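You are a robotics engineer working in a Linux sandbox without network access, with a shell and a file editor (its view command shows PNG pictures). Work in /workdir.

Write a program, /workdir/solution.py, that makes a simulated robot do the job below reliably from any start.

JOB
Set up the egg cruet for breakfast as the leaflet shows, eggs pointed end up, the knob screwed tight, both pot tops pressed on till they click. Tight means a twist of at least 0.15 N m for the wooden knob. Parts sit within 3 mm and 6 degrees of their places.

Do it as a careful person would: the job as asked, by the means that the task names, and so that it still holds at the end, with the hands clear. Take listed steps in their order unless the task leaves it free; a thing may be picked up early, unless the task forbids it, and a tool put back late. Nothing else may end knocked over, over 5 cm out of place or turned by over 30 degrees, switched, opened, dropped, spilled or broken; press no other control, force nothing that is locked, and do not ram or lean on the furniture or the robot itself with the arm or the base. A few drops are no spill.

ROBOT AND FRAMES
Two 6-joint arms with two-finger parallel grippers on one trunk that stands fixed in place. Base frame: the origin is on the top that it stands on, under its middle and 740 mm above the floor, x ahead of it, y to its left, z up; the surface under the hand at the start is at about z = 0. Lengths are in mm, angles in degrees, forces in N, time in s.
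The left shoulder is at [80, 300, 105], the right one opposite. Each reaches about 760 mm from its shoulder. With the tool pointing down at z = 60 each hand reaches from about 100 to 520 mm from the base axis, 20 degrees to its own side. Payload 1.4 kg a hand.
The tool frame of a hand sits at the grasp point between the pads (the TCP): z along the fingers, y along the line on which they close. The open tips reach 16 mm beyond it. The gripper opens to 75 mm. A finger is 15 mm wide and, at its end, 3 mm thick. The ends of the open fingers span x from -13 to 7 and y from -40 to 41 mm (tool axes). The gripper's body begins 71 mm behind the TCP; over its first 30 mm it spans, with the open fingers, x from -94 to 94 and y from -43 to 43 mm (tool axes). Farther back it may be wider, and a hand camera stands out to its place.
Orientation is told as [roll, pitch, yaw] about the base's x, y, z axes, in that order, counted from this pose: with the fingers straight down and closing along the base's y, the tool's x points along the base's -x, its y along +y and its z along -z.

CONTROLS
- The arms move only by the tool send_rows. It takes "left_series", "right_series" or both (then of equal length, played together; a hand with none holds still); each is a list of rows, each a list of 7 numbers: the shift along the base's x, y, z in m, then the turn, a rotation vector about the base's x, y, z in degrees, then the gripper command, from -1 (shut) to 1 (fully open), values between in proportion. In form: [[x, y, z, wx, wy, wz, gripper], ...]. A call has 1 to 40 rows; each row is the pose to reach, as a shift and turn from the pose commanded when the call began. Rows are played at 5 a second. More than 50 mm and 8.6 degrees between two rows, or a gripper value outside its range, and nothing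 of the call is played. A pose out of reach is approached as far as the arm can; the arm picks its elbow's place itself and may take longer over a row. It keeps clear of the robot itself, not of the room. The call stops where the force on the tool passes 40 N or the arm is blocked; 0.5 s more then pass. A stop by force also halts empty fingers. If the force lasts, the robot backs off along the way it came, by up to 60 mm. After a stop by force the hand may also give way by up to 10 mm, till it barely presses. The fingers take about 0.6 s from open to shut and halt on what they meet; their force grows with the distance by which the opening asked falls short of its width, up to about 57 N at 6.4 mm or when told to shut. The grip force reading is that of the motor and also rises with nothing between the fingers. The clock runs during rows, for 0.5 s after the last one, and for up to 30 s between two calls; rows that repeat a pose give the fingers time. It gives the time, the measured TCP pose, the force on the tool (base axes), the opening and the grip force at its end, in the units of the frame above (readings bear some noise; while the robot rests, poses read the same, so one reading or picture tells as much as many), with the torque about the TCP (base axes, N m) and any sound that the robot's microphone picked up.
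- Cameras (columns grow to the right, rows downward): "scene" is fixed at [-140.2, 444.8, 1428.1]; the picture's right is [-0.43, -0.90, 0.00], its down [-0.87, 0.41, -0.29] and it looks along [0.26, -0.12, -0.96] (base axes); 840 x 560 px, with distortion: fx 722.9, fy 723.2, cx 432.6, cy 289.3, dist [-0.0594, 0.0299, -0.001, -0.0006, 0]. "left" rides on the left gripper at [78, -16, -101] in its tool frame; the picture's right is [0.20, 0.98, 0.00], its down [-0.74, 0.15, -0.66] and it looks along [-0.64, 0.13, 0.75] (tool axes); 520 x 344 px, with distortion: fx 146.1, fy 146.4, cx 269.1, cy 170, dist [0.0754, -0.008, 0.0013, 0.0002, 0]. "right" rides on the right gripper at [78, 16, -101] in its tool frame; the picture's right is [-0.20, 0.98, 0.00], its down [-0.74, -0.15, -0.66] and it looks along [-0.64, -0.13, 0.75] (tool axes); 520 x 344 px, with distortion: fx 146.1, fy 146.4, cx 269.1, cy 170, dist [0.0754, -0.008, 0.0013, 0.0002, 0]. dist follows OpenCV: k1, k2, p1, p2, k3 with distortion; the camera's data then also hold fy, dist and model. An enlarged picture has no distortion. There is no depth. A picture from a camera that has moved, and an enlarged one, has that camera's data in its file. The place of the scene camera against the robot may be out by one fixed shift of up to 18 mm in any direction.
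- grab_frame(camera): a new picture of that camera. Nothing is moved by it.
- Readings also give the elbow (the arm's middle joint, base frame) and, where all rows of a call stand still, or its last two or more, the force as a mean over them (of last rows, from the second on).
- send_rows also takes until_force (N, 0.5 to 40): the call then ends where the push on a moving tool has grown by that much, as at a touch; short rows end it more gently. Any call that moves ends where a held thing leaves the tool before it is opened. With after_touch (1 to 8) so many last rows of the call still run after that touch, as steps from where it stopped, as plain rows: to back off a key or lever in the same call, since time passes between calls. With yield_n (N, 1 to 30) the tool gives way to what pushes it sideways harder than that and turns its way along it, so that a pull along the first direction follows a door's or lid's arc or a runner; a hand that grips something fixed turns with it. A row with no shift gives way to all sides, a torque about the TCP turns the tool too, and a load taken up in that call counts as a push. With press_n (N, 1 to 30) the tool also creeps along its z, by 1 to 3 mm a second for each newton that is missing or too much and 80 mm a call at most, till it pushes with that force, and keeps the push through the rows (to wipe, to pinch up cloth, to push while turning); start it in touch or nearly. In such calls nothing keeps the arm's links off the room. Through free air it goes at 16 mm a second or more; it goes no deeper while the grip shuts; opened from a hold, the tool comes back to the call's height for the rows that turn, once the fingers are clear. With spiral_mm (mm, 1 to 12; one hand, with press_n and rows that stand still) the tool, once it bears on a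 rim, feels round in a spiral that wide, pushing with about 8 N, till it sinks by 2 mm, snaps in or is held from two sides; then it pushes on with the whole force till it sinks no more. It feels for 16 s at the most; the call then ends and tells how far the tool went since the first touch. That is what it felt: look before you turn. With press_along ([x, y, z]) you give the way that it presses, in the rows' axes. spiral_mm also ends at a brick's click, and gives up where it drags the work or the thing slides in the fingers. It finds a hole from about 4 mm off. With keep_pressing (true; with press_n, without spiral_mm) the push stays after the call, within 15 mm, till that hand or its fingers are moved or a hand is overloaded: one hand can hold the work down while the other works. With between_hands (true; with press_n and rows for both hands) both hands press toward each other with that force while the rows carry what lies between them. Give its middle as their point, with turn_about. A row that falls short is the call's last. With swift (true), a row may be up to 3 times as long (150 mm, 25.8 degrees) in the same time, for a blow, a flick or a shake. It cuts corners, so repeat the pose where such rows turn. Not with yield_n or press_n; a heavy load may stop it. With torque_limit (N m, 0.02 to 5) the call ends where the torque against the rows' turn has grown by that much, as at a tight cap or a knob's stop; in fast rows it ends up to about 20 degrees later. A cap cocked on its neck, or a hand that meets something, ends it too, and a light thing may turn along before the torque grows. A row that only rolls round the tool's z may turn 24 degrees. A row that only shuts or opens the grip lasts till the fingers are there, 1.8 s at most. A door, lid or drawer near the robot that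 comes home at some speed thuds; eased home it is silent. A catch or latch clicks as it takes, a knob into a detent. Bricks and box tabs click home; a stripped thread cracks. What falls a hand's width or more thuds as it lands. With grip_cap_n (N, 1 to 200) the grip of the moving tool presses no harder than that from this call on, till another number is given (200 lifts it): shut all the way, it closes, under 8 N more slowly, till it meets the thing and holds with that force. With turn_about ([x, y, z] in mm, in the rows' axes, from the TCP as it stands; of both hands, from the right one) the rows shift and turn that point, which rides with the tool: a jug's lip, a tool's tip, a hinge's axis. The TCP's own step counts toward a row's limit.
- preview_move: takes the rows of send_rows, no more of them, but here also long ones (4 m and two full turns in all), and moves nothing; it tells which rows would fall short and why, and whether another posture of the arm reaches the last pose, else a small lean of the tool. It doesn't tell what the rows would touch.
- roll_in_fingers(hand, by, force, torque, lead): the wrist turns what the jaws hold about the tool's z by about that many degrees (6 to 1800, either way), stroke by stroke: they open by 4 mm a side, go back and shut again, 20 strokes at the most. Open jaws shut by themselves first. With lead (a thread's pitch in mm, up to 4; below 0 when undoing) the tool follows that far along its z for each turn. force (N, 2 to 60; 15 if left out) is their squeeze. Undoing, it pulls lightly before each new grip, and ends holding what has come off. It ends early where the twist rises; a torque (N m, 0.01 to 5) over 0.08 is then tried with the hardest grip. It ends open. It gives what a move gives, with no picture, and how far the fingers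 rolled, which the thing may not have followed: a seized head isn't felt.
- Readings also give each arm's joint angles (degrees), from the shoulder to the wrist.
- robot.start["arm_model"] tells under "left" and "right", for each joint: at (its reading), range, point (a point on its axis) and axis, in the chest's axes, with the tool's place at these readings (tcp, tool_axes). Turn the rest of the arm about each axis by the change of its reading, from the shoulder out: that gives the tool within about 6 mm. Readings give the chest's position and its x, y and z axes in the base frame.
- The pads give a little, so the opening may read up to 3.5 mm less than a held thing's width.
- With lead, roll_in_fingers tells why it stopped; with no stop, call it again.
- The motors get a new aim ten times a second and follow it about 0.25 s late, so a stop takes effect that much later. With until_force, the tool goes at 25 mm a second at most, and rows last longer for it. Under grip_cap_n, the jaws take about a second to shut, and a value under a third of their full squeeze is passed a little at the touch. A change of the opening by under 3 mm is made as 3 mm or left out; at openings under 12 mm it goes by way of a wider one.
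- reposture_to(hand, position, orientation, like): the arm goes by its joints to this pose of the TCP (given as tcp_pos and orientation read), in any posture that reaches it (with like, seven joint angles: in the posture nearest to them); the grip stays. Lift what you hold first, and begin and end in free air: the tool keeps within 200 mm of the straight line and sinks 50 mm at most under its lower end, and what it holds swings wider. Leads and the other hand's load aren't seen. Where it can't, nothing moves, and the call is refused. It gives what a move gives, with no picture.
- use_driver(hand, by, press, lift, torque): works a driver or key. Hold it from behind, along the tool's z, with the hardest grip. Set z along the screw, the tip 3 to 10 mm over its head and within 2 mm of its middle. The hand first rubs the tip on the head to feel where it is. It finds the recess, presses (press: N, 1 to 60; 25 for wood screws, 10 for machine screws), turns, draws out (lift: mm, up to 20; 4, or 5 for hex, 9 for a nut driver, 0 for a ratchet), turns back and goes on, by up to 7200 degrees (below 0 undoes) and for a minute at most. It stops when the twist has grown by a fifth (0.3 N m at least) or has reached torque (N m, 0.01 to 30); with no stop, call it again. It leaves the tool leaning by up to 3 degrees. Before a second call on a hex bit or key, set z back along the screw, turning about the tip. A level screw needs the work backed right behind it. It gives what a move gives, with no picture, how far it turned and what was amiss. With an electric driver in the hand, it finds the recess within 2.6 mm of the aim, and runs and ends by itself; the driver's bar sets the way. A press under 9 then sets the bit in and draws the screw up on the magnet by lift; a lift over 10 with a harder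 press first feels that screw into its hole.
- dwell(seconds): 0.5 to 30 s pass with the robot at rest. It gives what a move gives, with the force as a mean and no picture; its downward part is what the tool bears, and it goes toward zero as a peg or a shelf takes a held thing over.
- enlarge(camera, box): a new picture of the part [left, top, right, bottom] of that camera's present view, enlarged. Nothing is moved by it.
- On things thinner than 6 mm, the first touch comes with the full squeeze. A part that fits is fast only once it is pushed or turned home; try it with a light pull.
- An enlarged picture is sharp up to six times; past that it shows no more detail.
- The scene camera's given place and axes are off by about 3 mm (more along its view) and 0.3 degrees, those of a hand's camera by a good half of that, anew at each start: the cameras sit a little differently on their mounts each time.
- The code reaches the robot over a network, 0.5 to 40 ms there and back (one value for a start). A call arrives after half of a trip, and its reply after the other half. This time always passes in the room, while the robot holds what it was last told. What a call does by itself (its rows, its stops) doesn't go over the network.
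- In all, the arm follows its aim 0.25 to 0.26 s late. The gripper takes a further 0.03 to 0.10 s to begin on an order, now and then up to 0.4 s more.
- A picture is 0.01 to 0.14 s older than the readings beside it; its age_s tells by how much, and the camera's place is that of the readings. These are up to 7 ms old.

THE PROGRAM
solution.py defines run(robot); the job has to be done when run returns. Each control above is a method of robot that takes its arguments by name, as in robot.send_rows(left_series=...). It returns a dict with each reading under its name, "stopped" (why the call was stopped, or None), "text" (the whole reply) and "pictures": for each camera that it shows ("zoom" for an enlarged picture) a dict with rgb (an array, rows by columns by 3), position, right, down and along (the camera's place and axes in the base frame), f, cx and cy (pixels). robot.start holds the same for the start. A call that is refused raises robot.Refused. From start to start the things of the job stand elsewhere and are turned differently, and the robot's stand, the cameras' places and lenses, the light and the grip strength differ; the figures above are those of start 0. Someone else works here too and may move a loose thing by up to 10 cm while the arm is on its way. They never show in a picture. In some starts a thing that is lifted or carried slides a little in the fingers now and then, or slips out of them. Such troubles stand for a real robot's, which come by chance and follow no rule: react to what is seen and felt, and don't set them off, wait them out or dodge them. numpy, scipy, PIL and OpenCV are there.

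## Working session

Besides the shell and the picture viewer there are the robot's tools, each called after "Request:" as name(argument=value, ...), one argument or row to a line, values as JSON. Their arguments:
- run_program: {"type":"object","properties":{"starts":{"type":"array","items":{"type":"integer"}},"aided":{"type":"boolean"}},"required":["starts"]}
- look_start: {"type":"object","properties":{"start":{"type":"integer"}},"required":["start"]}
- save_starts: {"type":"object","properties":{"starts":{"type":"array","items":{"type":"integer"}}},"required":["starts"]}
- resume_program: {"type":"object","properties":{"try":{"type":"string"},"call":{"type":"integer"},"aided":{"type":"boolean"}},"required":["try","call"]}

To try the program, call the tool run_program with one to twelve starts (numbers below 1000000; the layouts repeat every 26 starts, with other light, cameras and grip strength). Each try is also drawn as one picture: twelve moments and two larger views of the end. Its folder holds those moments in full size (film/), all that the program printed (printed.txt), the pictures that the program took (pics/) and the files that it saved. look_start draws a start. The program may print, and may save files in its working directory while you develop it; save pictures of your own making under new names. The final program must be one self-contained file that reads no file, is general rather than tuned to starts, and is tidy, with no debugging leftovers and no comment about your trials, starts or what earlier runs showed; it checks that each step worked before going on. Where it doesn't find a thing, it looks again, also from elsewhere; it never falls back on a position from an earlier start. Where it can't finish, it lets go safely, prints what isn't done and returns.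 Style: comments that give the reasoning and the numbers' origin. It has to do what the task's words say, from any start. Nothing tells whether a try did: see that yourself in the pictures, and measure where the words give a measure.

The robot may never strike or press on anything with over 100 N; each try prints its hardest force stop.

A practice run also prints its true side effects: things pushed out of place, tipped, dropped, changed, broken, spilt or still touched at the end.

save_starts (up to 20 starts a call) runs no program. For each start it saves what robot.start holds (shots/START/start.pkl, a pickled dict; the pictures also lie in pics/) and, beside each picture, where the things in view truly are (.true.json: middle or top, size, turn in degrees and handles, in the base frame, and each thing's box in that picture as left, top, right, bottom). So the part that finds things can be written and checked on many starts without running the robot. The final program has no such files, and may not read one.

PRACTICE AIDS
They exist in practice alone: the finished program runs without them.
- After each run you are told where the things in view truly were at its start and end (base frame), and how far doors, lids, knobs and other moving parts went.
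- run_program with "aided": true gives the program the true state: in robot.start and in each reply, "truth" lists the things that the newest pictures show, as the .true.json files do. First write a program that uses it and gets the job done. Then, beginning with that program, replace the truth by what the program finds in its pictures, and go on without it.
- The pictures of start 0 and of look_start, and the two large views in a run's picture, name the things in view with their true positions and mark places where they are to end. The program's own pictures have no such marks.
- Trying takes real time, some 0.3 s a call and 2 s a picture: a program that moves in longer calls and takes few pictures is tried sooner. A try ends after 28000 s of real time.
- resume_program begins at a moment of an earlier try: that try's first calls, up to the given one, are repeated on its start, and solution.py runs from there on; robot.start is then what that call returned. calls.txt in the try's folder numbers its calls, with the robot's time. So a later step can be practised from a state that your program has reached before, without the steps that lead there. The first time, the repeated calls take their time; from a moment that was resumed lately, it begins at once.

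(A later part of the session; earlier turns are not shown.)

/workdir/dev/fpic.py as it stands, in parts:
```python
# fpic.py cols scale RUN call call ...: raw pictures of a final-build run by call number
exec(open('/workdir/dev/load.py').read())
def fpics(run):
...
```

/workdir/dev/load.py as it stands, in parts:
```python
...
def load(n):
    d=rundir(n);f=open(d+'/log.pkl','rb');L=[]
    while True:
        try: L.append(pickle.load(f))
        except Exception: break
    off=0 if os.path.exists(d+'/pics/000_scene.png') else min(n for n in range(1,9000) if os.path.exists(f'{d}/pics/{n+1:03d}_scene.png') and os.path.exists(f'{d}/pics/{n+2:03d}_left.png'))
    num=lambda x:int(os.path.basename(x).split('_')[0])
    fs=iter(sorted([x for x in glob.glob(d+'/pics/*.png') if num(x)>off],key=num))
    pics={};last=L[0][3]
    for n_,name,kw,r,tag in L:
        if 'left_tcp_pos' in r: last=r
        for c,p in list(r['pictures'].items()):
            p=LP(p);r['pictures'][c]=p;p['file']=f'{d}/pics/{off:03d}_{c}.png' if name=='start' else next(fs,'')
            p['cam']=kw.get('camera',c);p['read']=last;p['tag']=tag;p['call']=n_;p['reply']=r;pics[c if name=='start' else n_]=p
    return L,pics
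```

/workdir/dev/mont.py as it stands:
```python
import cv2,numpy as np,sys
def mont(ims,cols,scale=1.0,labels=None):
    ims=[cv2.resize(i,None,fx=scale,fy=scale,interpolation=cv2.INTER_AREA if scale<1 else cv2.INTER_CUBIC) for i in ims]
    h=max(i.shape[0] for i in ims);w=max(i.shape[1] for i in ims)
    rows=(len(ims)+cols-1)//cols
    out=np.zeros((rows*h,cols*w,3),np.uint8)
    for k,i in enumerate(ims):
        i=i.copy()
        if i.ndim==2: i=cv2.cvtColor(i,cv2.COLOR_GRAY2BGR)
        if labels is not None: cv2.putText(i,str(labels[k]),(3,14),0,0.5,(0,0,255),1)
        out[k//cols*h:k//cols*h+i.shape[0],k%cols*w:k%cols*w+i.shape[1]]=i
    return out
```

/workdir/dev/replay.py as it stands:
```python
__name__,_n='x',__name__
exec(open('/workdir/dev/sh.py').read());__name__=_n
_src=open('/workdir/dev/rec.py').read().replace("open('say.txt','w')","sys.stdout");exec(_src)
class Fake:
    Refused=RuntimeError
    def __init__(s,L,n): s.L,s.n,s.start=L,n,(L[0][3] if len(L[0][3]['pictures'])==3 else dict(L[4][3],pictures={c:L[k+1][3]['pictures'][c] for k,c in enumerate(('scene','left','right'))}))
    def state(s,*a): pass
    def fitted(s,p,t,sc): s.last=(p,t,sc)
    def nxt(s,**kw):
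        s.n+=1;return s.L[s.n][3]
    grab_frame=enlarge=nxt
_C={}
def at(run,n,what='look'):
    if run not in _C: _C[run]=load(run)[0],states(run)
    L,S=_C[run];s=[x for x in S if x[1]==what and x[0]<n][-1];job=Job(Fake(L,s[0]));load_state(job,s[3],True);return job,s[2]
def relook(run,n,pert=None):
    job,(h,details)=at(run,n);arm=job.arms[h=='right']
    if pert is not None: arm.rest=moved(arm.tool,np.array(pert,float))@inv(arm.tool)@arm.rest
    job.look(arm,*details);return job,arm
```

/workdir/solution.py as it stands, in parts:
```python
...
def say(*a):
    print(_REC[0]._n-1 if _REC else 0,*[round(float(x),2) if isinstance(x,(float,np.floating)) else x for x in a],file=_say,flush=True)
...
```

```bash
cd /workdir; grep -n -E "TROUBLE|MOVE|!!" runs/041_start253/say.txt | cut -c1-170 | tail -32; L=$(grep -n "does not come" runs/041_start253/say.txt | head -1 | cut -d: -f1); sed -n "$((L-28)),$((L+1))p" runs/041_start253/say.txt | cut -c1-150; grep -n -E "MOVE cup|lifted" runs/041_start254/say.txt | head -12| cut -c1-150
```

```text
54:86 MOVE column left 0.71 [410. 312.   4.] to [302. 112.  14.] lean 25 yaw 0 
93:130 MOVE cup left 0.16 [237. 417.   4.] to [256.  63.  14.] lean 15 yaw 30 
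125:166 MOVE cup left 0.04 [314. 312.   4.] to [348. 162.  14.] lean 15 yaw 0 
157:202 MOVE cup left 0.07 [ 83. 508.   0.] to [352.  66.  14.] lean 15 yaw 105 
188:239 MOVE cup left 0.12 [219. 311.   4.] to [252. 159.  14.] lean 15 yaw 45 
228:283 MOVE salt left 1.68 [ 330. -209.    4.] to [298. 210.  14.] lean 40 yaw -60 
262:322 MOVE pepper right 0.01 [ 329. -275.    4.] to [306.  15.  14.] lean 15 yaw 15 
295:359 MOVE silver right 3.0 [ 223. -272.    4.] to [298. 210.  60.] lean 40 yaw -30 
331:399   !! right None snap 31.1 [-0.4 -1.3 14.1]
336:406 MOVE gold right 1.45 [  16. -170.    0.] to [306.  15.  60.] lean 10 yaw 165 
358:438 TROUBLE the right hand does not come to its mark 
360:443 MOVE gold right 5.48 [  17. -171.    0.] to [306.  15.  60.] lean 15 yaw -150 
380:471 TROUBLE the right hand does not come to its mark 
383:478 MOVE gold right 6.27 [  15. -172.    0.] to [306.  15.  60.] lean -25 yaw 180 
417:515   !! right None snap 30.7 [-1.4 -1.8 12.4]
423:524 MOVE egg left 3.5 [409. 397.   4.] to [348. 162.  40.] lean 15 yaw 15 
458:562 MOVE egg left 3.5 [411. 481.   4.] to [352.  66.  40.] lean 15 yaw 30 
489:598 MOVE egg left 3.5 [314. 483.   4.] to [252. 159.  40.] lean 15 yaw 30 
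520:633 MOVE egg left 3.5 [314. 397.   4.] to [256.  63.  40.] lean 15 yaw 15 
554:671 MOVE gallery left 2.08 [ 314. -114.    4.] to [302. 112.  96.] lean 15 yaw -90 
590:712 MOVE knob left 0.0 [ 214. -123.    4.] to [302. 112. 113.] lean 15 yaw -60 
689:880   !! left stopped in row 17 (left hand): the torque grew by the amount asked; the commanded pose is now the measured one None 24.4 [ 1.7 -1.4  1.1]
693:887   !! left stopped in row 5 (left hand): the torque grew by the amount asked; the commanded pose is now the measured one None 24.1 [-1.3  1.1  0.7]
696:894 MOVE spoon right 20.69 [ 420. -257.    8.] to [303.  77.  30.] lean 35 yaw 0 RELAY
732:936 MOVE spoon left 11.37 [303.  77.  30.] to [338. 114.  30.] lean 20 yaw 180 
776:987 MOVE spoon left 4.95 [ 419. -105.    8.] to [301. 149.  30.] lean 55 yaw 0 
786:998   !! left stopped in row 8 (left hand): the held thing left the tool; the commanded pose is now the measured one None 0.0 [-0.2  0.7 -0.7]
787:998 TROUBLE the spoon has slipped out 
796:1016 MOVE spoon left 5.02 [ 421. -105.    8.] to [301. 149.  30.] lean 55 yaw 0 
834:1062 MOVE spoon right 4.0 [ 417. -207.    8.] to [266. 113.  30.] lean 55 yaw 0 
878:1111 MOVE spoon right 1.52 [ 418. -157.    8.] to [303.  78.  30.] lean 35 yaw 0 
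398   press 8.0 [294.81 205.07  74.48] [ -6.  -10.8   6.6]
399   !! right None snap 31.1 [-0.4 -1.3 14.1]
399   press 12.0 [294.01 205.3   73.02] [-0.4 -1.3 14.1]
404 look right 0.64  cam [ 0.07 -0.11  0.53  0.06  0.04 -0.06]
404   PLACED silver 0.86 137.0 [ 0.2  -0.43  0.21] 0.36 -0.0
404   double 0.0
406 MOVE gold right 1.45 [  16. -170.    0.] to [306.  15.  60.] lean 10 yaw 165 
406 travel right 4 [108. -29. 142.  58.   6.  55.]
410 look right 0.83 BARE cam [-0.89  0.69 -0.92  0.1  -0.02  0.02]
410   steer [-1.49  3.71  3.38  0.55  0.16 -0.08]
413 look right 0.83 BARE cam [-0.12  0.4   0.11  0.13 -0.02  0.02]
413   steer [-1.13  0.53  0.76  0.13  0.    0.32]
416 look right 0.84 BARE cam [-0.27  0.05 -0.27  0.04  0.03  0.02]
416   steer [-4.2   9.01  3.37  1.88  0.97 -0.43]
419 look right 0.83 BARE cam [-0.11  0.05 -0.09  0.02  0.03  0.01]
419   steer [-4.41  9.05  3.16  2.08  1.28 -0.36]
422 look right 0.83 BARE cam [-0.05  0.13  0.09  0.05  0.03  0.01]
422   steer [-4.37  8.99  3.16  2.13  1.3  -0.36]
425 look right 0.84 BARE cam [-0.05  0.04 -0.04  0.02  0.03  0.  ]
425   steer [-4.34  8.94  3.11  2.15  1.33 -0.35]
428 look right 0.83 BARE cam [-0.08  0.03 -0.04  0.02  0.03  0.01]
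428   steer [-4.34  8.9   3.08  2.17  1.36 -0.35]
431 look right 0.84 BARE cam [-0.07  0.07  0.02  0.03  0.03  0.01]
431   steer [-4.36  8.89  3.    2.21  1.39 -0.34]
434 look right 0.84 BARE cam [-0.04  0.01 -0.01  0.01  0.03  0.  ]
434   steer [-4.32  8.87  2.99  2.22  1.42 -0.34]
437 look right 0.84 BARE cam [ 0.01  0.12  0.02  0.05 -0.01  0.01]
437   steer [-4.29  8.83  3.01  2.27  1.41 -0.43]
438 TROUBLE the right hand does not come to its mark 
441 BARRED right 2.75 [  15.76 -172.11   19.38]
57:82   lifted 20.0 tilt 2.71 [-2.  -1.2 -1.4]
82:109 MOVE cup right 0.11 [245.  31.   4.] to [ 235. -208.   14.] lean 15 yaw 60 
94:122   lifted 48.6 tilt 1.15 [-0.6 -0.3 -2.2]
114:144 MOVE cup right 0.02 [340.  31.   4.] to [ 331. -205.   14.] lean 15 yaw 45 
128:160   lifted 47.3 tilt 0.68 [-0.4 -1.2 -0.8]
152:185 MOVE cup left 1.92 [138.  58.   0.] to [ 231. -113.   14.] lean 35 yaw -150 
162:196   lifted 47.9 tilt 0.53 [-0.3  0.  -1.8]
185:221 MOVE cup left 3.8 [176. 255.   0.] to [ 328. -109.   14.] lean -20 yaw -75 
199:237   lifted 48.6 tilt 0.75 [-0.5 -0.6 -1.4]
231:274   lifted 31.2 tilt 0.55 [ 0.9  0.8 -1.9]
261:307   lifted 31.2 tilt 0.91 [ 0.4  0.6 -1.8]
287:336   lifted 31.0 tilt 0.54 [-0.4  2.9 -3.2]
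```

```bash
cd /workdir; export OMP_NUM_THREADS=1; python - <<'E'
exec(open('dev/load.py').read())
L,P=load('41_253')
for n,name,kw,r,tag in L:
    if n in (405,406,414,417,440,441,442,443,450,453,477,478):
        print(n,name,r['text'][:520].replace('\n',' | '));print()
E
sed -n 358,392p runs/041_start253/say.txt | cut -c1-130
```

```text
405 preview_move every row is in reach

406 preview_move right hand would fall short: row 4, 5, 6 (row 4: the arm would meet the robot's body; short by 75.0 mm and 17.0 degrees; another posture of the arm reaches the last pose)

414 send_rows t: 553.3 | left_tcp_pos: [204.5, 503.9, 223.4] | left_orientation: [0.2, -25.4, 54.5] | left_force: [-0.2, -0.8, -0.5] | left_wrist_torque: [0.03, -0.06, 0.0] | left_width: 44.0 | left_gripper_force: 0.1 | left_joint angles: [-54.6, -14.4, 0.0, 95.1, 73.9, 90.1, -0.1] | left_elbow: [34.0, 263.0, 361.0] | right_tcp_pos: [26.2, -140.0, 31.2] | right_orientation: [-5.4, -11.9, 164.1] | right_force: [-1.0, 1.0, 2.3] | right_wrist_torque: [-0.12, -0.01, -0.06] | right_width: 47.7 | right_gripper_force: 0.1 | right_joint angles: [107.7, -28.0, 0.0, 1

417 send_rows t: 554.5 | left_tcp_pos: [204.5, 503.9, 223.4] | left_orientation: [0.2, -25.4, 54.5] | left_force: [-0.4, -0.5, -0.2] | left_wrist_torque: [-0.01, -0.03, 0.01] | left_width: 44.0 | left_gripper_force: 0.1 | left_joint angles: [-54.6, -14.4, 0.0, 95.1, 73.9, 90.1, -0.1] | left_elbow: [34.0, 263.0, 361.0] | right_tcp_pos: [26.2, -140.1, 31.1] | right_orientation: [-5.5, -12.2, 164.2] | right_force: [-2.3, 3.6, 2.8] | right_wrist_torque: [-0.14, 0.03, -0.06] | right_width: 47.7 | right_gripper_force: 0.0 | right_joint angles: [107.4, -28.3, 0.0, 

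440 preview_move every row is in reach

441 preview_move right hand would fall short: row 6 (row 6: the arm would meet the robot's body; short by 4.0 mm and 0.0 degrees; no clear posture reaches the last pose from here; it does with the tool turned by [-13.0, -7.0, -2.0] degrees about the base axes)

442 preview_move every row is in reach

443 preview_move every row is in reach

450 send_rows t: 574.1 | left_tcp_pos: [204.5, 503.9, 223.4] | left_orientation: [0.2, -25.3, 54.5] | left_force: [0.6, 0.1, -0.2] | left_wrist_torque: [0.02, -0.02, -0.02] | left_width: 44.0 | left_gripper_force: 0.0 | left_joint angles: [-54.6, -14.3, 0.0, 95.1, 73.9, 90.1, -0.1] | left_elbow: [34.0, 263.0, 361.0] | right_tcp_pos: [31.3, -138.0, 29.7] | right_orientation: [-4.2, -11.7, -149.8] | right_force: [0.0, 4.1, 0.6] | right_wrist_torque: [0.0, -0.02, 0.0] | right_width: 47.7 | right_gripper_force: 0.1 | right_joint angles: [101.9, -25.4, 0.0, 144.9

453 send_rows t: 575.1 | left_tcp_pos: [204.5, 503.9, 223.4] | left_orientation: [0.2, -25.3, 54.5] | left_force: [-0.7, -0.7, -0.3] | left_wrist_torque: [-0.01, 0.0, -0.01] | left_width: 44.0 | left_gripper_force: 0.1 | left_joint angles: [-54.6, -14.3, 0.0, 95.1, 73.9, 90.1, -0.1] | left_elbow: [34.0, 263.0, 361.0] | right_tcp_pos: [31.3, -138.1, 29.5] | right_orientation: [-4.2, -11.7, -149.8] | right_force: [-0.4, 3.2, 2.4] | right_wrist_torque: [-0.18, 0.05, 0.01] | right_width: 47.7 | right_gripper_force: 0.0 | right_joint angles: [101.9, -25.4, 0.0, 1

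477 preview_move right hand would fall short: row 4, 5, 6 (row 4: joint 4 at its end (1 is at the shoulder); short by 79.0 mm and 266.0 degrees; another posture of the arm reaches the last pose)

478 preview_move every row is in reach

438 TROUBLE the right hand does not come to its mark 
441 BARRED right 2.75 [  15.76 -172.11   19.38]
443 MOVE gold right 5.48 [  17. -171.    0.] to [306.  15.  60.] lean 15 yaw -150 
443 travel right 3 [102. -27. 140.  68.  12. 108.]
446 look right 0.83 BARE cam [-0.39  0.24 -0.08  0.11  0.11  0.02]
446   steer [ 0.95  0.13  2.02 -0.04 -0.23 -0.24]
449 look right 0.78 BARE cam [-0.    0.09 -0.02  0.03  0.15 -0.04]
449   steer [-0.74  8.2   2.99  1.63  0.9   0.4 ]
452 look right 0.81 BARE cam [-0.06  0.11 -0.07  0.03  0.08 -0.02]
452   steer [-0.41  8.38  3.29  1.7   0.86  0.09]
455 look right 0.79 BARE cam [-0.18 -0.02 -0.11  0.03  0.1  -0.01]
455   steer [-0.44  8.11  2.98  1.73  0.96  0.08]
458 look right 0.79 BARE cam [-0.21  0.15 -0.03  0.05  0.12 -0.02]
458   steer [-0.49  8.06  2.93  1.69  0.81  0.32]
461 look right 0.79 BARE cam [-0.18 -0.02  0.02  0.01  0.12 -0.02]
461   steer [-0.46  8.03  2.93  1.79  0.98  0.28]
464 look right 0.80 BARE cam [-0.23  0.   -0.01  0.02  0.14 -0.02]
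464   steer [-0.44  8.03  2.92  1.81  1.12  0.26]
467 look right 0.79 BARE cam [-0.19  0.01 -0.03  0.02  0.11 -0.01]
467   steer [-0.45  8.02  2.89  1.83  1.23  0.24]
470 look right 0.80 BARE cam [-0.11 -0.03  0.01 -0.01  0.07 -0.02]
470   steer [-0.43  8.02  2.9   1.82  1.3   0.23]
471 TROUBLE the right hand does not come to its mark 
474 BARRED right 6.11 [  12.22 -176.72   17.73]
476 BARRED right 6.19 [  11.61 -171.86   18.92]
478 MOVE gold right 6.27 [  15. -172.    0.] to [306.  15.  60.] lean -25 yaw 180 
478 travel right 3 [138.  -4. 134.  65. -20.  38.]
481 look right 0.78 BARE cam [-1.49 -0.28  0.11 -0.21  0.08  0.05]
481   steer [-2.03 -1.77  1.62 -0.65 -0.54  0.1 ]
484 look right 0.70 BARE cam [-0.02 -0.1  -0.26 -0.15 -0.24  0.03]
484   steer [-1.32  1.29  0.79  0.04 -0.39  0.13]
487 look right 0.65 BARE cam [ 0.64 -0.32  0.26 -0.15 -0.31  0.04]
487   steer [ 0.55 -0.62  0.22 -0.02 -0.6   0.21]
487   thing gold 0.65 146.0 [  17.89 -172.07    0.  ]
488   shut 30.7 27.5 [ 0.76 -0.72  0.64 -0.11 -0.69  0.27] [-0.1  0.4  0.8]
```

```bash
cd /workdir; export OMP_NUM_THREADS=1; python - <<'E'
exec(open('dev/load.py').read())
L,P=load('41_253')
for n,name,kw,r,tag in L:
    if n in (414,417,450):
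        print(n,name,r['text'][600:].replace('\n',' | '), r.keys());print()
    if n in (406,442,443,477): print(n,np.array(kw['right_series'])*[1000,1000,1000,1,1,1,1])
E
cat dev/t21.py | head -40; cat dev/t51.py
```

```text
406 [[ -98.64  -44.94   11.47   -8.97   -3.29   18.92    0.55]
 [-178.84 -112.28   12.9   -16.71   -7.     38.46    0.55]
 [-235.86 -193.59    2.67  -23.28  -10.98   58.47    0.55]
 [-268.23 -279.74  -20.    -28.71  -15.06   78.82    0.55]
 [-277.63 -362.14  -54.99  -33.03  -19.04   99.42    0.55]
 [-278.73 -360.06 -100.25  -33.02  -19.03   99.42    0.55]]
414 send_rows  turn about the tool's z of: [20.0, 0.0] | chest position: [0.0, -0.1, 105.1] | chest axes: [[1.0, 0.0, 0.0], [0.0, 1.0, 0.0], [0.0, 0.0, 1.0]] dict_keys(['stopped', 'text', 't', 'left_tcp_pos', 'left_orientation', 'left_force', 'left_wrist_torque', 'left_width', 'left_gripper_force', 'left_joint angles', 'left_elbow', 'right_tcp_pos', 'right_orientation', 'right_force', 'right_wrist_torque', 'right_width', 'right_gripper_force', 'right_joint angles', 'right_elbow', "right joints allow a turn about the tool's z of", 'chest position', 'chest axes', 'truth', 'pictures'])

417 send_rows each, approached as far as the arm can: row 2 (row 2: the arm would meet the robot's body; short by 5.0 mm and 1.0 degrees) | right joints allow a turn about the tool's z of: [20.0, 0.0] | chest position: [0.0, -0.1, 105.1] | chest axes: [[1.0, 0.0, 0.0], [0.0, 1.0, 0.0], [0.0, 0.0, 1.0]] dict_keys(['stopped', 'text', 't', 'left_tcp_pos', 'left_orientation', 'left_force', 'left_wrist_torque', 'left_width', 'left_gripper_force', 'left_joint angles', 'left_elbow', 'right_tcp_pos', 'right_orientation', 'right_force', 'right_wrist_torque', 'right_width', 'right_gripper_force', 'right_joint angles', 'right_elbow',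 'right hand out of reach, approached as far as the arm can', "right joints allow a turn about the tool's z of", 'chest position', 'chest axes', 'truth', 'pictures'])

442 [[  22.41   52.12    9.31    0.58    0.27  -23.53    0.55]
 [  62.89  103.14    9.29    1.56    0.94  -47.08    0.55]
 [ 122.26  146.54   -0.36    3.06    1.97  -70.62    0.55]
 [ 198.86  175.32  -19.53    5.25    3.35  -94.11    0.55]
 [ 288.44  182.98  -47.7     8.36    5.09 -117.49    0.55]
 [ 288.74  184.19  -92.7     8.36    5.1  -117.49    0.55]]
443 [[   1.7     5.25  -21.01   -0.68   -0.46    9.24    0.55]
 [   2.65    8.89  -42.51   -1.24   -0.49   18.45    0.55]
 [   2.77   10.67  -64.29   -1.63   -0.13   27.63    0.55]
 [   2.     10.39  -86.16   -1.8     0.62   36.76    0.55]
 [   0.29    7.87 -107.86   -1.72    1.73   45.81    0.55]
 [  -0.61    9.49 -153.12   -1.7     1.74   45.81    0.55]]
450 send_rows , approached as far as the arm can: row 2 (row 2: the arm would meet the robot's body; short by 6.0 mm and 1.0 degrees) | right joints allow a turn about the tool's z of: [90.0, 0.0] | chest position: [0.0, -0.1, 105.1] | chest axes: [[1.0, 0.0, 0.0], [0.0, 1.0, 0.0], [0.0, 0.0, 1.0]] dict_keys(['stopped', 'text', 't', 'left_tcp_pos', 'left_orientation', 'left_force', 'left_wrist_torque', 'left_width', 'left_gripper_force', 'left_joint angles', 'left_elbow', 'right_tcp_pos', 'right_orientation', 'right_force', 'right_wrist_torque', 'right_width', 'right_gripper_force', 'right_joint angles', 'right_elbow', 'right hand out of reach, approached as far as the arm can', "right joints allow a turn about the tool's z of", 'chest position', 'chest axes', 'truth', 'pictures'])

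477 [[  27.94   28.51   18.41   -8.55   -0.33  -49.47    0.55]
 [  54.34   63.94   29.32  -19.18    1.    -98.44    0.55]
 [  96.95  112.64   31.42  -33.14    4.28 -146.43    0.55]
 [ 175.12  160.63   21.97   42.69   -8.17  154.24    0.55]
 [ 291.54  178.52   -2.21   38.89   -9.11  104.      0.55]
 [ 292.56  179.61  -47.25   38.89   -9.12  104.      0.55]]
# offline planning of the whole job on worlds made from the truth
exec(open('/workdir/dev/replay.py').read())
def say(*a): pass
def world(s):
    st=pickle.load(open(f'/workdir/shots/{s}/start.pkl','rb'));f=Fake.__new__(Fake);f.start=st;job=Job(f)
    T=[t for c in('scene','left','right') for t in json.load(open(f'/workdir/shots/{s}/pics/000_{c}.true.json'))['things']]
    def add(kind,x,y,yaw=0.,tilt=0):
        w=[t for t in job.parts if t.kind==kind and not t.known]
        if w and all(norm(t.p[:2]-(x,y))>10 for t in job.all(kind)): job.adopt(w[0],Thing(kind,frame((x,y,0))@turn(Z,float(yaw))@resting(kind,tilt)))
    def get(n): return [t for t in T if n in t['name']]
    b=get('base')[0];c=get('column')[0];g=get('gallery')[0];gx,gy,_=g['centre']
    add('base',*b['centre'][:2],b['yaw']);job.ring_shades=[-1. if abs(wrap(yaw_of(job.one('base').pose)-b['yaw']))<5 else 1.]
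    add('tray',c['centre'][0]-95,c['centre'][1]+86,c['yaw']+90);add('tray',gx,gy-67.5);add('block',gx+105,gy-68);add('leaflet',515,b['centre'][1],0,30)
    for k,n in(('cup','cup'),('egg','boiled'),('gallery','gallery'),('column','column'),('pot','pepper'),('pot','salt')):
        for t in get(n): add(k,*t['centre'][:2],t['yaw'])
    add('top',gx-90,gy-159);add('top',gx-90,gy-93);add('knob',gx-100,gy-8,s*77%360,90*(s%3>0))
    for k in('cup','egg'):
        for d in ((-190,90),(-190,170),(-95,85),(-95,170)): add(k,*(np.array(c['centre'][:2])+d))
    for a in job.arms: a.q=posture(0.)
    return job
def dry(job):
    o=[]
    def travel(arm,q):
        try: n=len(way_to(job,arm,q))
        except Trouble as e: o.append('NOWAY!%s%s%s%s'%(arm.hand,arm.tool[:3,3].round(),arm.tool_at(q)[:3,3].round(),own_room(np.array([arm.q,q])).round()))
        arm.q=q
    job.travel=travel;job.vetted=lambda m:m
    def pick(m):
        a,t=m.arm,m.thing;job.park(job.other(a));a.jaws=opening_for(t.kind,m.grip,8.);travel(a,a.joints(shift(Z,rise_for(t.kind))@t.pose@m.grip))
        a.held,a.in_hand,a.width=t,inv(m.grip),width_at(t.kind,m.grip);se=job.perch(t);a.q=a.joints(drawn_out(a,se,best_slant(a,t.kind,se,t.pose@m.grip)[0],se.depth+HOVER)@t.pose@m.grip);t.seat=None
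    def place(m):
        a,t=m.arm,m.thing;g=m.seat.pose@m.grip_there@a.in_hand;travel(a,a.joints(drawn_out(a,m.seat,best_slant(a,t.kind,m.seat,m.seat.pose@m.grip_there)[0],m.seat.depth+HOVER)@g@inv(a.in_hand)))
        t.pose=g;t.seat=m.seat if m.seat.depth else None;a.held=None;a.width+=13;a.jaws=a.width;a.q=a.joints(shift(Z,rise_for(t.kind))@g@inv(a.in_hand))
        o.append('%s%s%.0f%s'%(t.name[:3],a.hand[0].upper(),m.cost,('ef'[int(abs(m.grip[0,1])>.7)] if t.kind=='spoon' else '')+('' if m.seat is m.goal else '>')))
    job.pick,job.place=pick,place;job.tight=True
    try:
        while True:
            x=next(job.open_steps(),None)
            if not x: break
            job.bring(*x[1:])
src=open('/workdir/dev/t21.py').read();exec(src[:src.index('def dry')])
import time
C=pickle.load(open('/workdir/dev/drops.pkl','rb'));J={}
def case(i):
    s,S,k,name,g=C[i]
    if s not in J: J.clear();J[s]=world(s)
    job=J[s];load_state(job,S,True);return job,job.parts[k],dict(job.steps())[name][g]
if __name__=='__main__':
  for i in eval(sys.argv[1]):
    if i>=len(C): break
    job,t,goal=case(i);t0=time.time();m=plan(job,t,goal);mid=middle_of(t.kind,t.pose)
    print(i,C[i][0],t.kind,round(tilt_of(t.pose)),'floor',int(job.floor(mid)[2]),mid.round(),'cost %.1f'%m.cost,'%.1fs'%(time.time()-t0),flush=True)
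```

```bash
cd /workdir; export OMP_NUM_THREADS=1; grep -l "slipped out" runs/*/printed.txt | while read f; do d=$(dirname $f); if ! grep -q Clumsy $d/solution.py; then echo $d $(grep "slipped out" $f | awk '{print $3}'); fi; done; python - <<'E'
exec(open('dev/load.py').read())
for d in sorted(glob.glob('runs/*/say.txt')):
    if 'left the tool' not in open(d).read(): continue
    run=d.split('/')[1].replace('start','')
    f=open(os.path.dirname(d)+'/log.pkl','rb');prev=None
    while True:
        try: n,name,kw,r,tag=pickle.load(f)
        except Exception: break
        if 'left the tool' in str(r.get('stopped')):
            h='left' if 'left hand' in r['stopped'] else 'right'
            print(run,n,r['stopped'][:20],len(kw[h+'_series']),prev[h+'_tcp_pos'],r[h+'_tcp_pos'],prev[h+'_width'])
        if 'left_tcp_pos' in r: prev=r
E
```

```text
runs/025_start53 egg
runs/036_start228 cup
runs/037_start232 pepper
runs/037_start233 column
runs/037_start238 gold
runs/038_start233 cup
runs/040_start250 gallery
runs/040_start252 column
runs/040_start254 cup
runs/041_start253 spoon
022_8 1266 stopped in row 8 (le 19 [343.5, 324.8, 201.2] [352.0, 212.7, 191.5] 22.2
023_11 163 stopped in row 6 (le 20 [236.9, 323.9, 63.0] [240.8, 323.1, 154.2] 48.5
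025_33 939 stopped in row 2 (le 2 [364.7, 93.2, 125.8] [363.9, 85.7, 126.7] 37.4
025_33 954 stopped in row 2 (le 2 [365.8, 91.9, 127.2] [368.3, 85.5, 128.3] 37.1
025_53 492 stopped in row 10 (l 19 [330.7, 497.4, 52.3] [410.8, 390.7, 135.2] 40.3
031_104 704 stopped in row 6 (le 9 [400.0, 213.1, 151.7] [369.5, 221.6, 246.5] 25.1
031_109 75 stopped in row 4 (le 20 [423.9, 270.6, 55.5] [433.1, 269.9, 102.3] 23.0
031_109 140 stopped in row 4 (le 6 [331.5, 271.0, 58.4] [328.6, 240.3, 95.9] 48.6
031_109 264 stopped in row 7 (le 20 [239.0, 273.1, 62.0] [250.8, 323.5, 151.3] 48.6
031_109 330 stopped in row 6 (ri 20 [349.5, -253.6, 47.1] [359.2, -222.8, 129.4] 31.4
031_109 559 stopped in row 9 (le 20 [330.3, 438.6, 54.3] [391.7, 376.2, 123.2] 41.2
031_109 715 stopped in row 7 (le 20 [388.8, 396.8, 40.5] [389.7, 392.8, 151.0] 40.9
031_109 1306 stopped in row 3 (le 3 [256.7, -155.1, 27.3] [255.7, -152.5, 33.2] 21.1
037_232 269 stopped in row 6 (ri 14 [346.5, -265.4, 50.5] [364.5, -200.9, 98.9] 31.3
037_233 88 stopped in row 9 (le 9 [286.0, 185.7, 292.7] [345.8, 156.4, 192.9] 20.1
037_238 422 stopped in row 4 (ri 20 [242.4, -489.1, 33.3] [247.3, -476.2, 68.2] 30.5
038_233 256 stopped in row 9 (le 20 [187.7, 373.2, 65.4] [196.2, 365.4, 173.4] 48.7
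039_240 281 stopped in row 5 (ri 20 [345.6, -245.8, 52.1] [351.9, -210.4, 88.8] 31.0
039_240 339 stopped in row 12 (r 20 [345.2, -314.8, 54.2] [365.9, -224.8, 217.6] 31.4
039_242 195 stopped in row 4 (le 20 [234.8, 415.7, 58.5] [246.1, 423.4, 113.5] 47.2
039_245 644 stopped in row 7 (ri 17 [360.6, -264.9, 51.6] [353.6, -204.5, 156.1] 31.4
039_245 925 stopped in row 6 (ri 18 [186.0, -134.0, 33.3] [189.8, -131.2, 124.7] 53.8
039_245 1354 stopped in row 10 (l 20 [330.0, 407.5, 58.9] [402.2, 294.1, 154.1] 41.3
041_253 998 stopped in row 8 (le 13 [442.2, -89.8, 92.2] [442.3, -89.5, 140.1] 21.5
```

```bash
cd /workdir; cat dev/replay.py; cat dev/t53.py; cat dev/ed.py; cat dev/sh.py; grep -n "LYING\|resting(" src/*.py dev/t21.py dev/t50.py | cut -c1-190
```

```text
__name__,_n='x',__name__
exec(open('/workdir/dev/sh.py').read());__name__=_n
_src=open('/workdir/dev/rec.py').read().replace("open('say.txt','w')","sys.stdout");exec(_src)
class Fake:
    Refused=RuntimeError
    def __init__(s,L,n): s.L,s.n,s.start=L,n,(L[0][3] if len(L[0][3]['pictures'])==3 else dict(L[4][3],pictures={c:L[k+1][3]['pictures'][c] for k,c in enumerate(('scene','left','right'))}))
    def state(s,*a): pass
    def fitted(s,p,t,sc): s.last=(p,t,sc)
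    def nxt(s,**kw):
        s.n+=1;return s.L[s.n][3]
    grab_frame=enlarge=nxt
_C={}
def at(run,n,what='look'):
    if run not in _C: _C[run]=load(run)[0],states(run)
    L,S=_C[run];s=[x for x in S if x[1]==what and x[0]<n][-1];job=Job(Fake(L,s[0]));load_state(job,s[3],True);return job,s[2]
def relook(run,n,pert=None):
    job,(h,details)=at(run,n);arm=job.arms[h=='right']
    if pert is not None: arm.rest=moved(arm.tool,np.array(pert,float))@inv(arm.tool)@arm.rest
    job.look(arm,*details);return job,arm
exec(open('/workdir/dev/replay.py').read())
def shot(run,n):
    """picture of call n with its fitted camera, the screens, the job"""
    job,_=at(run,n+1,'look');L,S=_C[run];p=list(L[n][3]['pictures'].values())[0];st=[x for x in S if x[1] in('look','bring') and x[0]<=n][-1];load_state(job,st[3],True)
    if p['cam']=='scene':
        st=[x for x in S if x[1] in('look','bring') and x[0]>=n][0];cam=Thing('camera',st[3]['more']['eye'][1]);scr=[job.stand]
    else:
        f=[x for x in S if x[1]=='fitted' and x[0]<=n][-1];cam=Thing('camera',f[2][1]);scr=[Thing('hand',f[2][2],solids=hand_solids(p['read'][p['cam']+'_width']),margin=.5)]
    return Picture(p,cam,job.gains[p['cam']]),scr,job
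if __name__=='__main__':
    S=[shot('39_244',n) for n in(879,937,1297,1226)];P=[s[0] for s in S];R=[]
    c=[x for x in _C['39_244'][1] if x[1]=='cands' and x[0]==1297][0][3][0][2]
    for roll in range(0,360,20):
        t=Thing('spoon',shift(Z,4.)@c@turn(Z,float(roll)),(4,4,3,4,4,5));hunt(P[:2],t,S[0][1]);t.doubt=np.array([2,2,2,15,5,5.]);fit(P,[t],[],[t]);R.append((t.score,t.pose))
        print(roll,round(t.score,2),t.p,tilt_of(t.pose).round(1),np.degrees(np.arctan2(-t.R[2,1],-t.R[2,0])).round())
    t=Thing('spoon',max(R,key=lambda r:r[0])[1]);out([overlay(p,[t],[],sp=4,gamma=.75,col=(0,255,0)) for p in P],2,1.,list('abcd'))
def edit(p,*pairs):
    p='/workdir/'+p;s=open(p).read()
    for a,b in zip(pairs[::2],pairs[1::2]):
        assert s.count(a)==1,(p,a,s.count(a));s=s.replace(a,b)
    open(p,'w').write(s)

def between(p,a,b,new):
    p='/workdir/'+p;s=open(p).read();assert s.count(a)==1,a;i=s.index(a);j=s.index(b,i) if b else len(s);open(p,'w').write(s[:i]+new+s[j:])
# sh.py RUN cols scale [w|z|r] call call ...: pictures of looks with the fitted model (w wide, z zoom, r raw zoom)
exec(open('/workdir/dev/lib.py').read())
def states(run):
    f=open(rundir(run)+'/states.pkl','rb');S=[]
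    while True:
        try: S.append(pickle.load(f))
        except Exception: return S
if __name__=='__main__':
    run=sys.argv[1];L,P=load(run);F={s[0]:s for s in states(run) if s[1]=='fitted'};ims=[];lab=[];mode='z'
    for a in sys.argv[4:]:
        if not a.isdigit(): mode=a;continue
        n,_,(k,cam,hand),T=F[min(x for x in F if x>=int(a))];c=Thing('camera',cam);T=[Thing(t[0],t[1]) for t in T]
        ps=[p for p in P.values() if p['call']<=n][-k:];p=ps[0] if mode in'wW' else ps[-1];pic=Picture(p,c)
        h=Thing('hand',hand,solids=hand_solids(p['read'][p['cam']+'_width']),margin=.5)
        ims.append((np.clip(pic.rgb[:,:,::-1]/255,0,1)**.75*255).astype(np.uint8) if mode in'rW' else overlay(pic,T,[h],sp=4,gamma=.75,col=(0,255,0)));lab.append(str(n))
    out(ims,int(sys.argv[2]),float(sys.argv[3]),lab)
src/e_scene.py:6:LYING = {"column": (93,), "cup": (80, 180), "egg": (92,), "pot": (90,), "top": (90, 180), "knob": (90,),
src/e_scene.py:68:def resting(kind, tilt):
src/e_scene.py:71:    if tilt and kind in LYING:
src/e_scene.py:98:            probe = Thing(kind, frame(middle) @ turn(Z, yaw) @ resting(kind, tilt), solids=solids)
src/e_scene.py:109:            hits.append((scores[k, i], frame(spots[i]) @ turn(Z, yaws[k]) @ resting(kind, tilt)))
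src/f_bench.py:23:    if thing.kind in LYING and tilt_of(thing.pose) > 3:
src/f_bench.py:241:        tilts = {"leaflet": (30,), "spoon": ()}.get(kind, (0,)) + LYING.get(kind, ()) * bool(thorough or astray or kind == "knob")
src/f_bench.py:253:            thing.score -= self.remoteness(thing.p) / 1000 + 0.05 * (kind in LYING and tilt_of(thing.pose) > 30)
src/f_bench.py:277:            pose = shift(Z, self.floor(middle_of(part.kind, pose))[2] - lowest * (part.kind in LYING) - pose[2, 3] * (part.kind in LARGE)) @ pose
src/i_job.py:36:            poses += [frame(spot) @ turn(Z, 45.0 * k) @ resting(kind, LYING[kind][0] * (-1 if thing.R[2, 0] > 0.5 else 1))
dev/t21.py:9:        if w and all(norm(t.p[:2]-(x,y))>10 for t in job.all(kind)): job.adopt(w[0],Thing(kind,frame((x,y,0))@turn(Z,float(yaw))@resting(kind,tilt)))
dev/t50.py:18:            tilt=rng.choice(LYING[t.kind]) if rng.random()<(1 if t.kind in('egg','spoon') else .3 if t.kind=='gallery' else .75) else 0
dev/t50.py:19:            R=turn(Z,rng.uniform(0,360))@resting(t.kind,int(tilt));pose=frame(job.floor(p))@R
```

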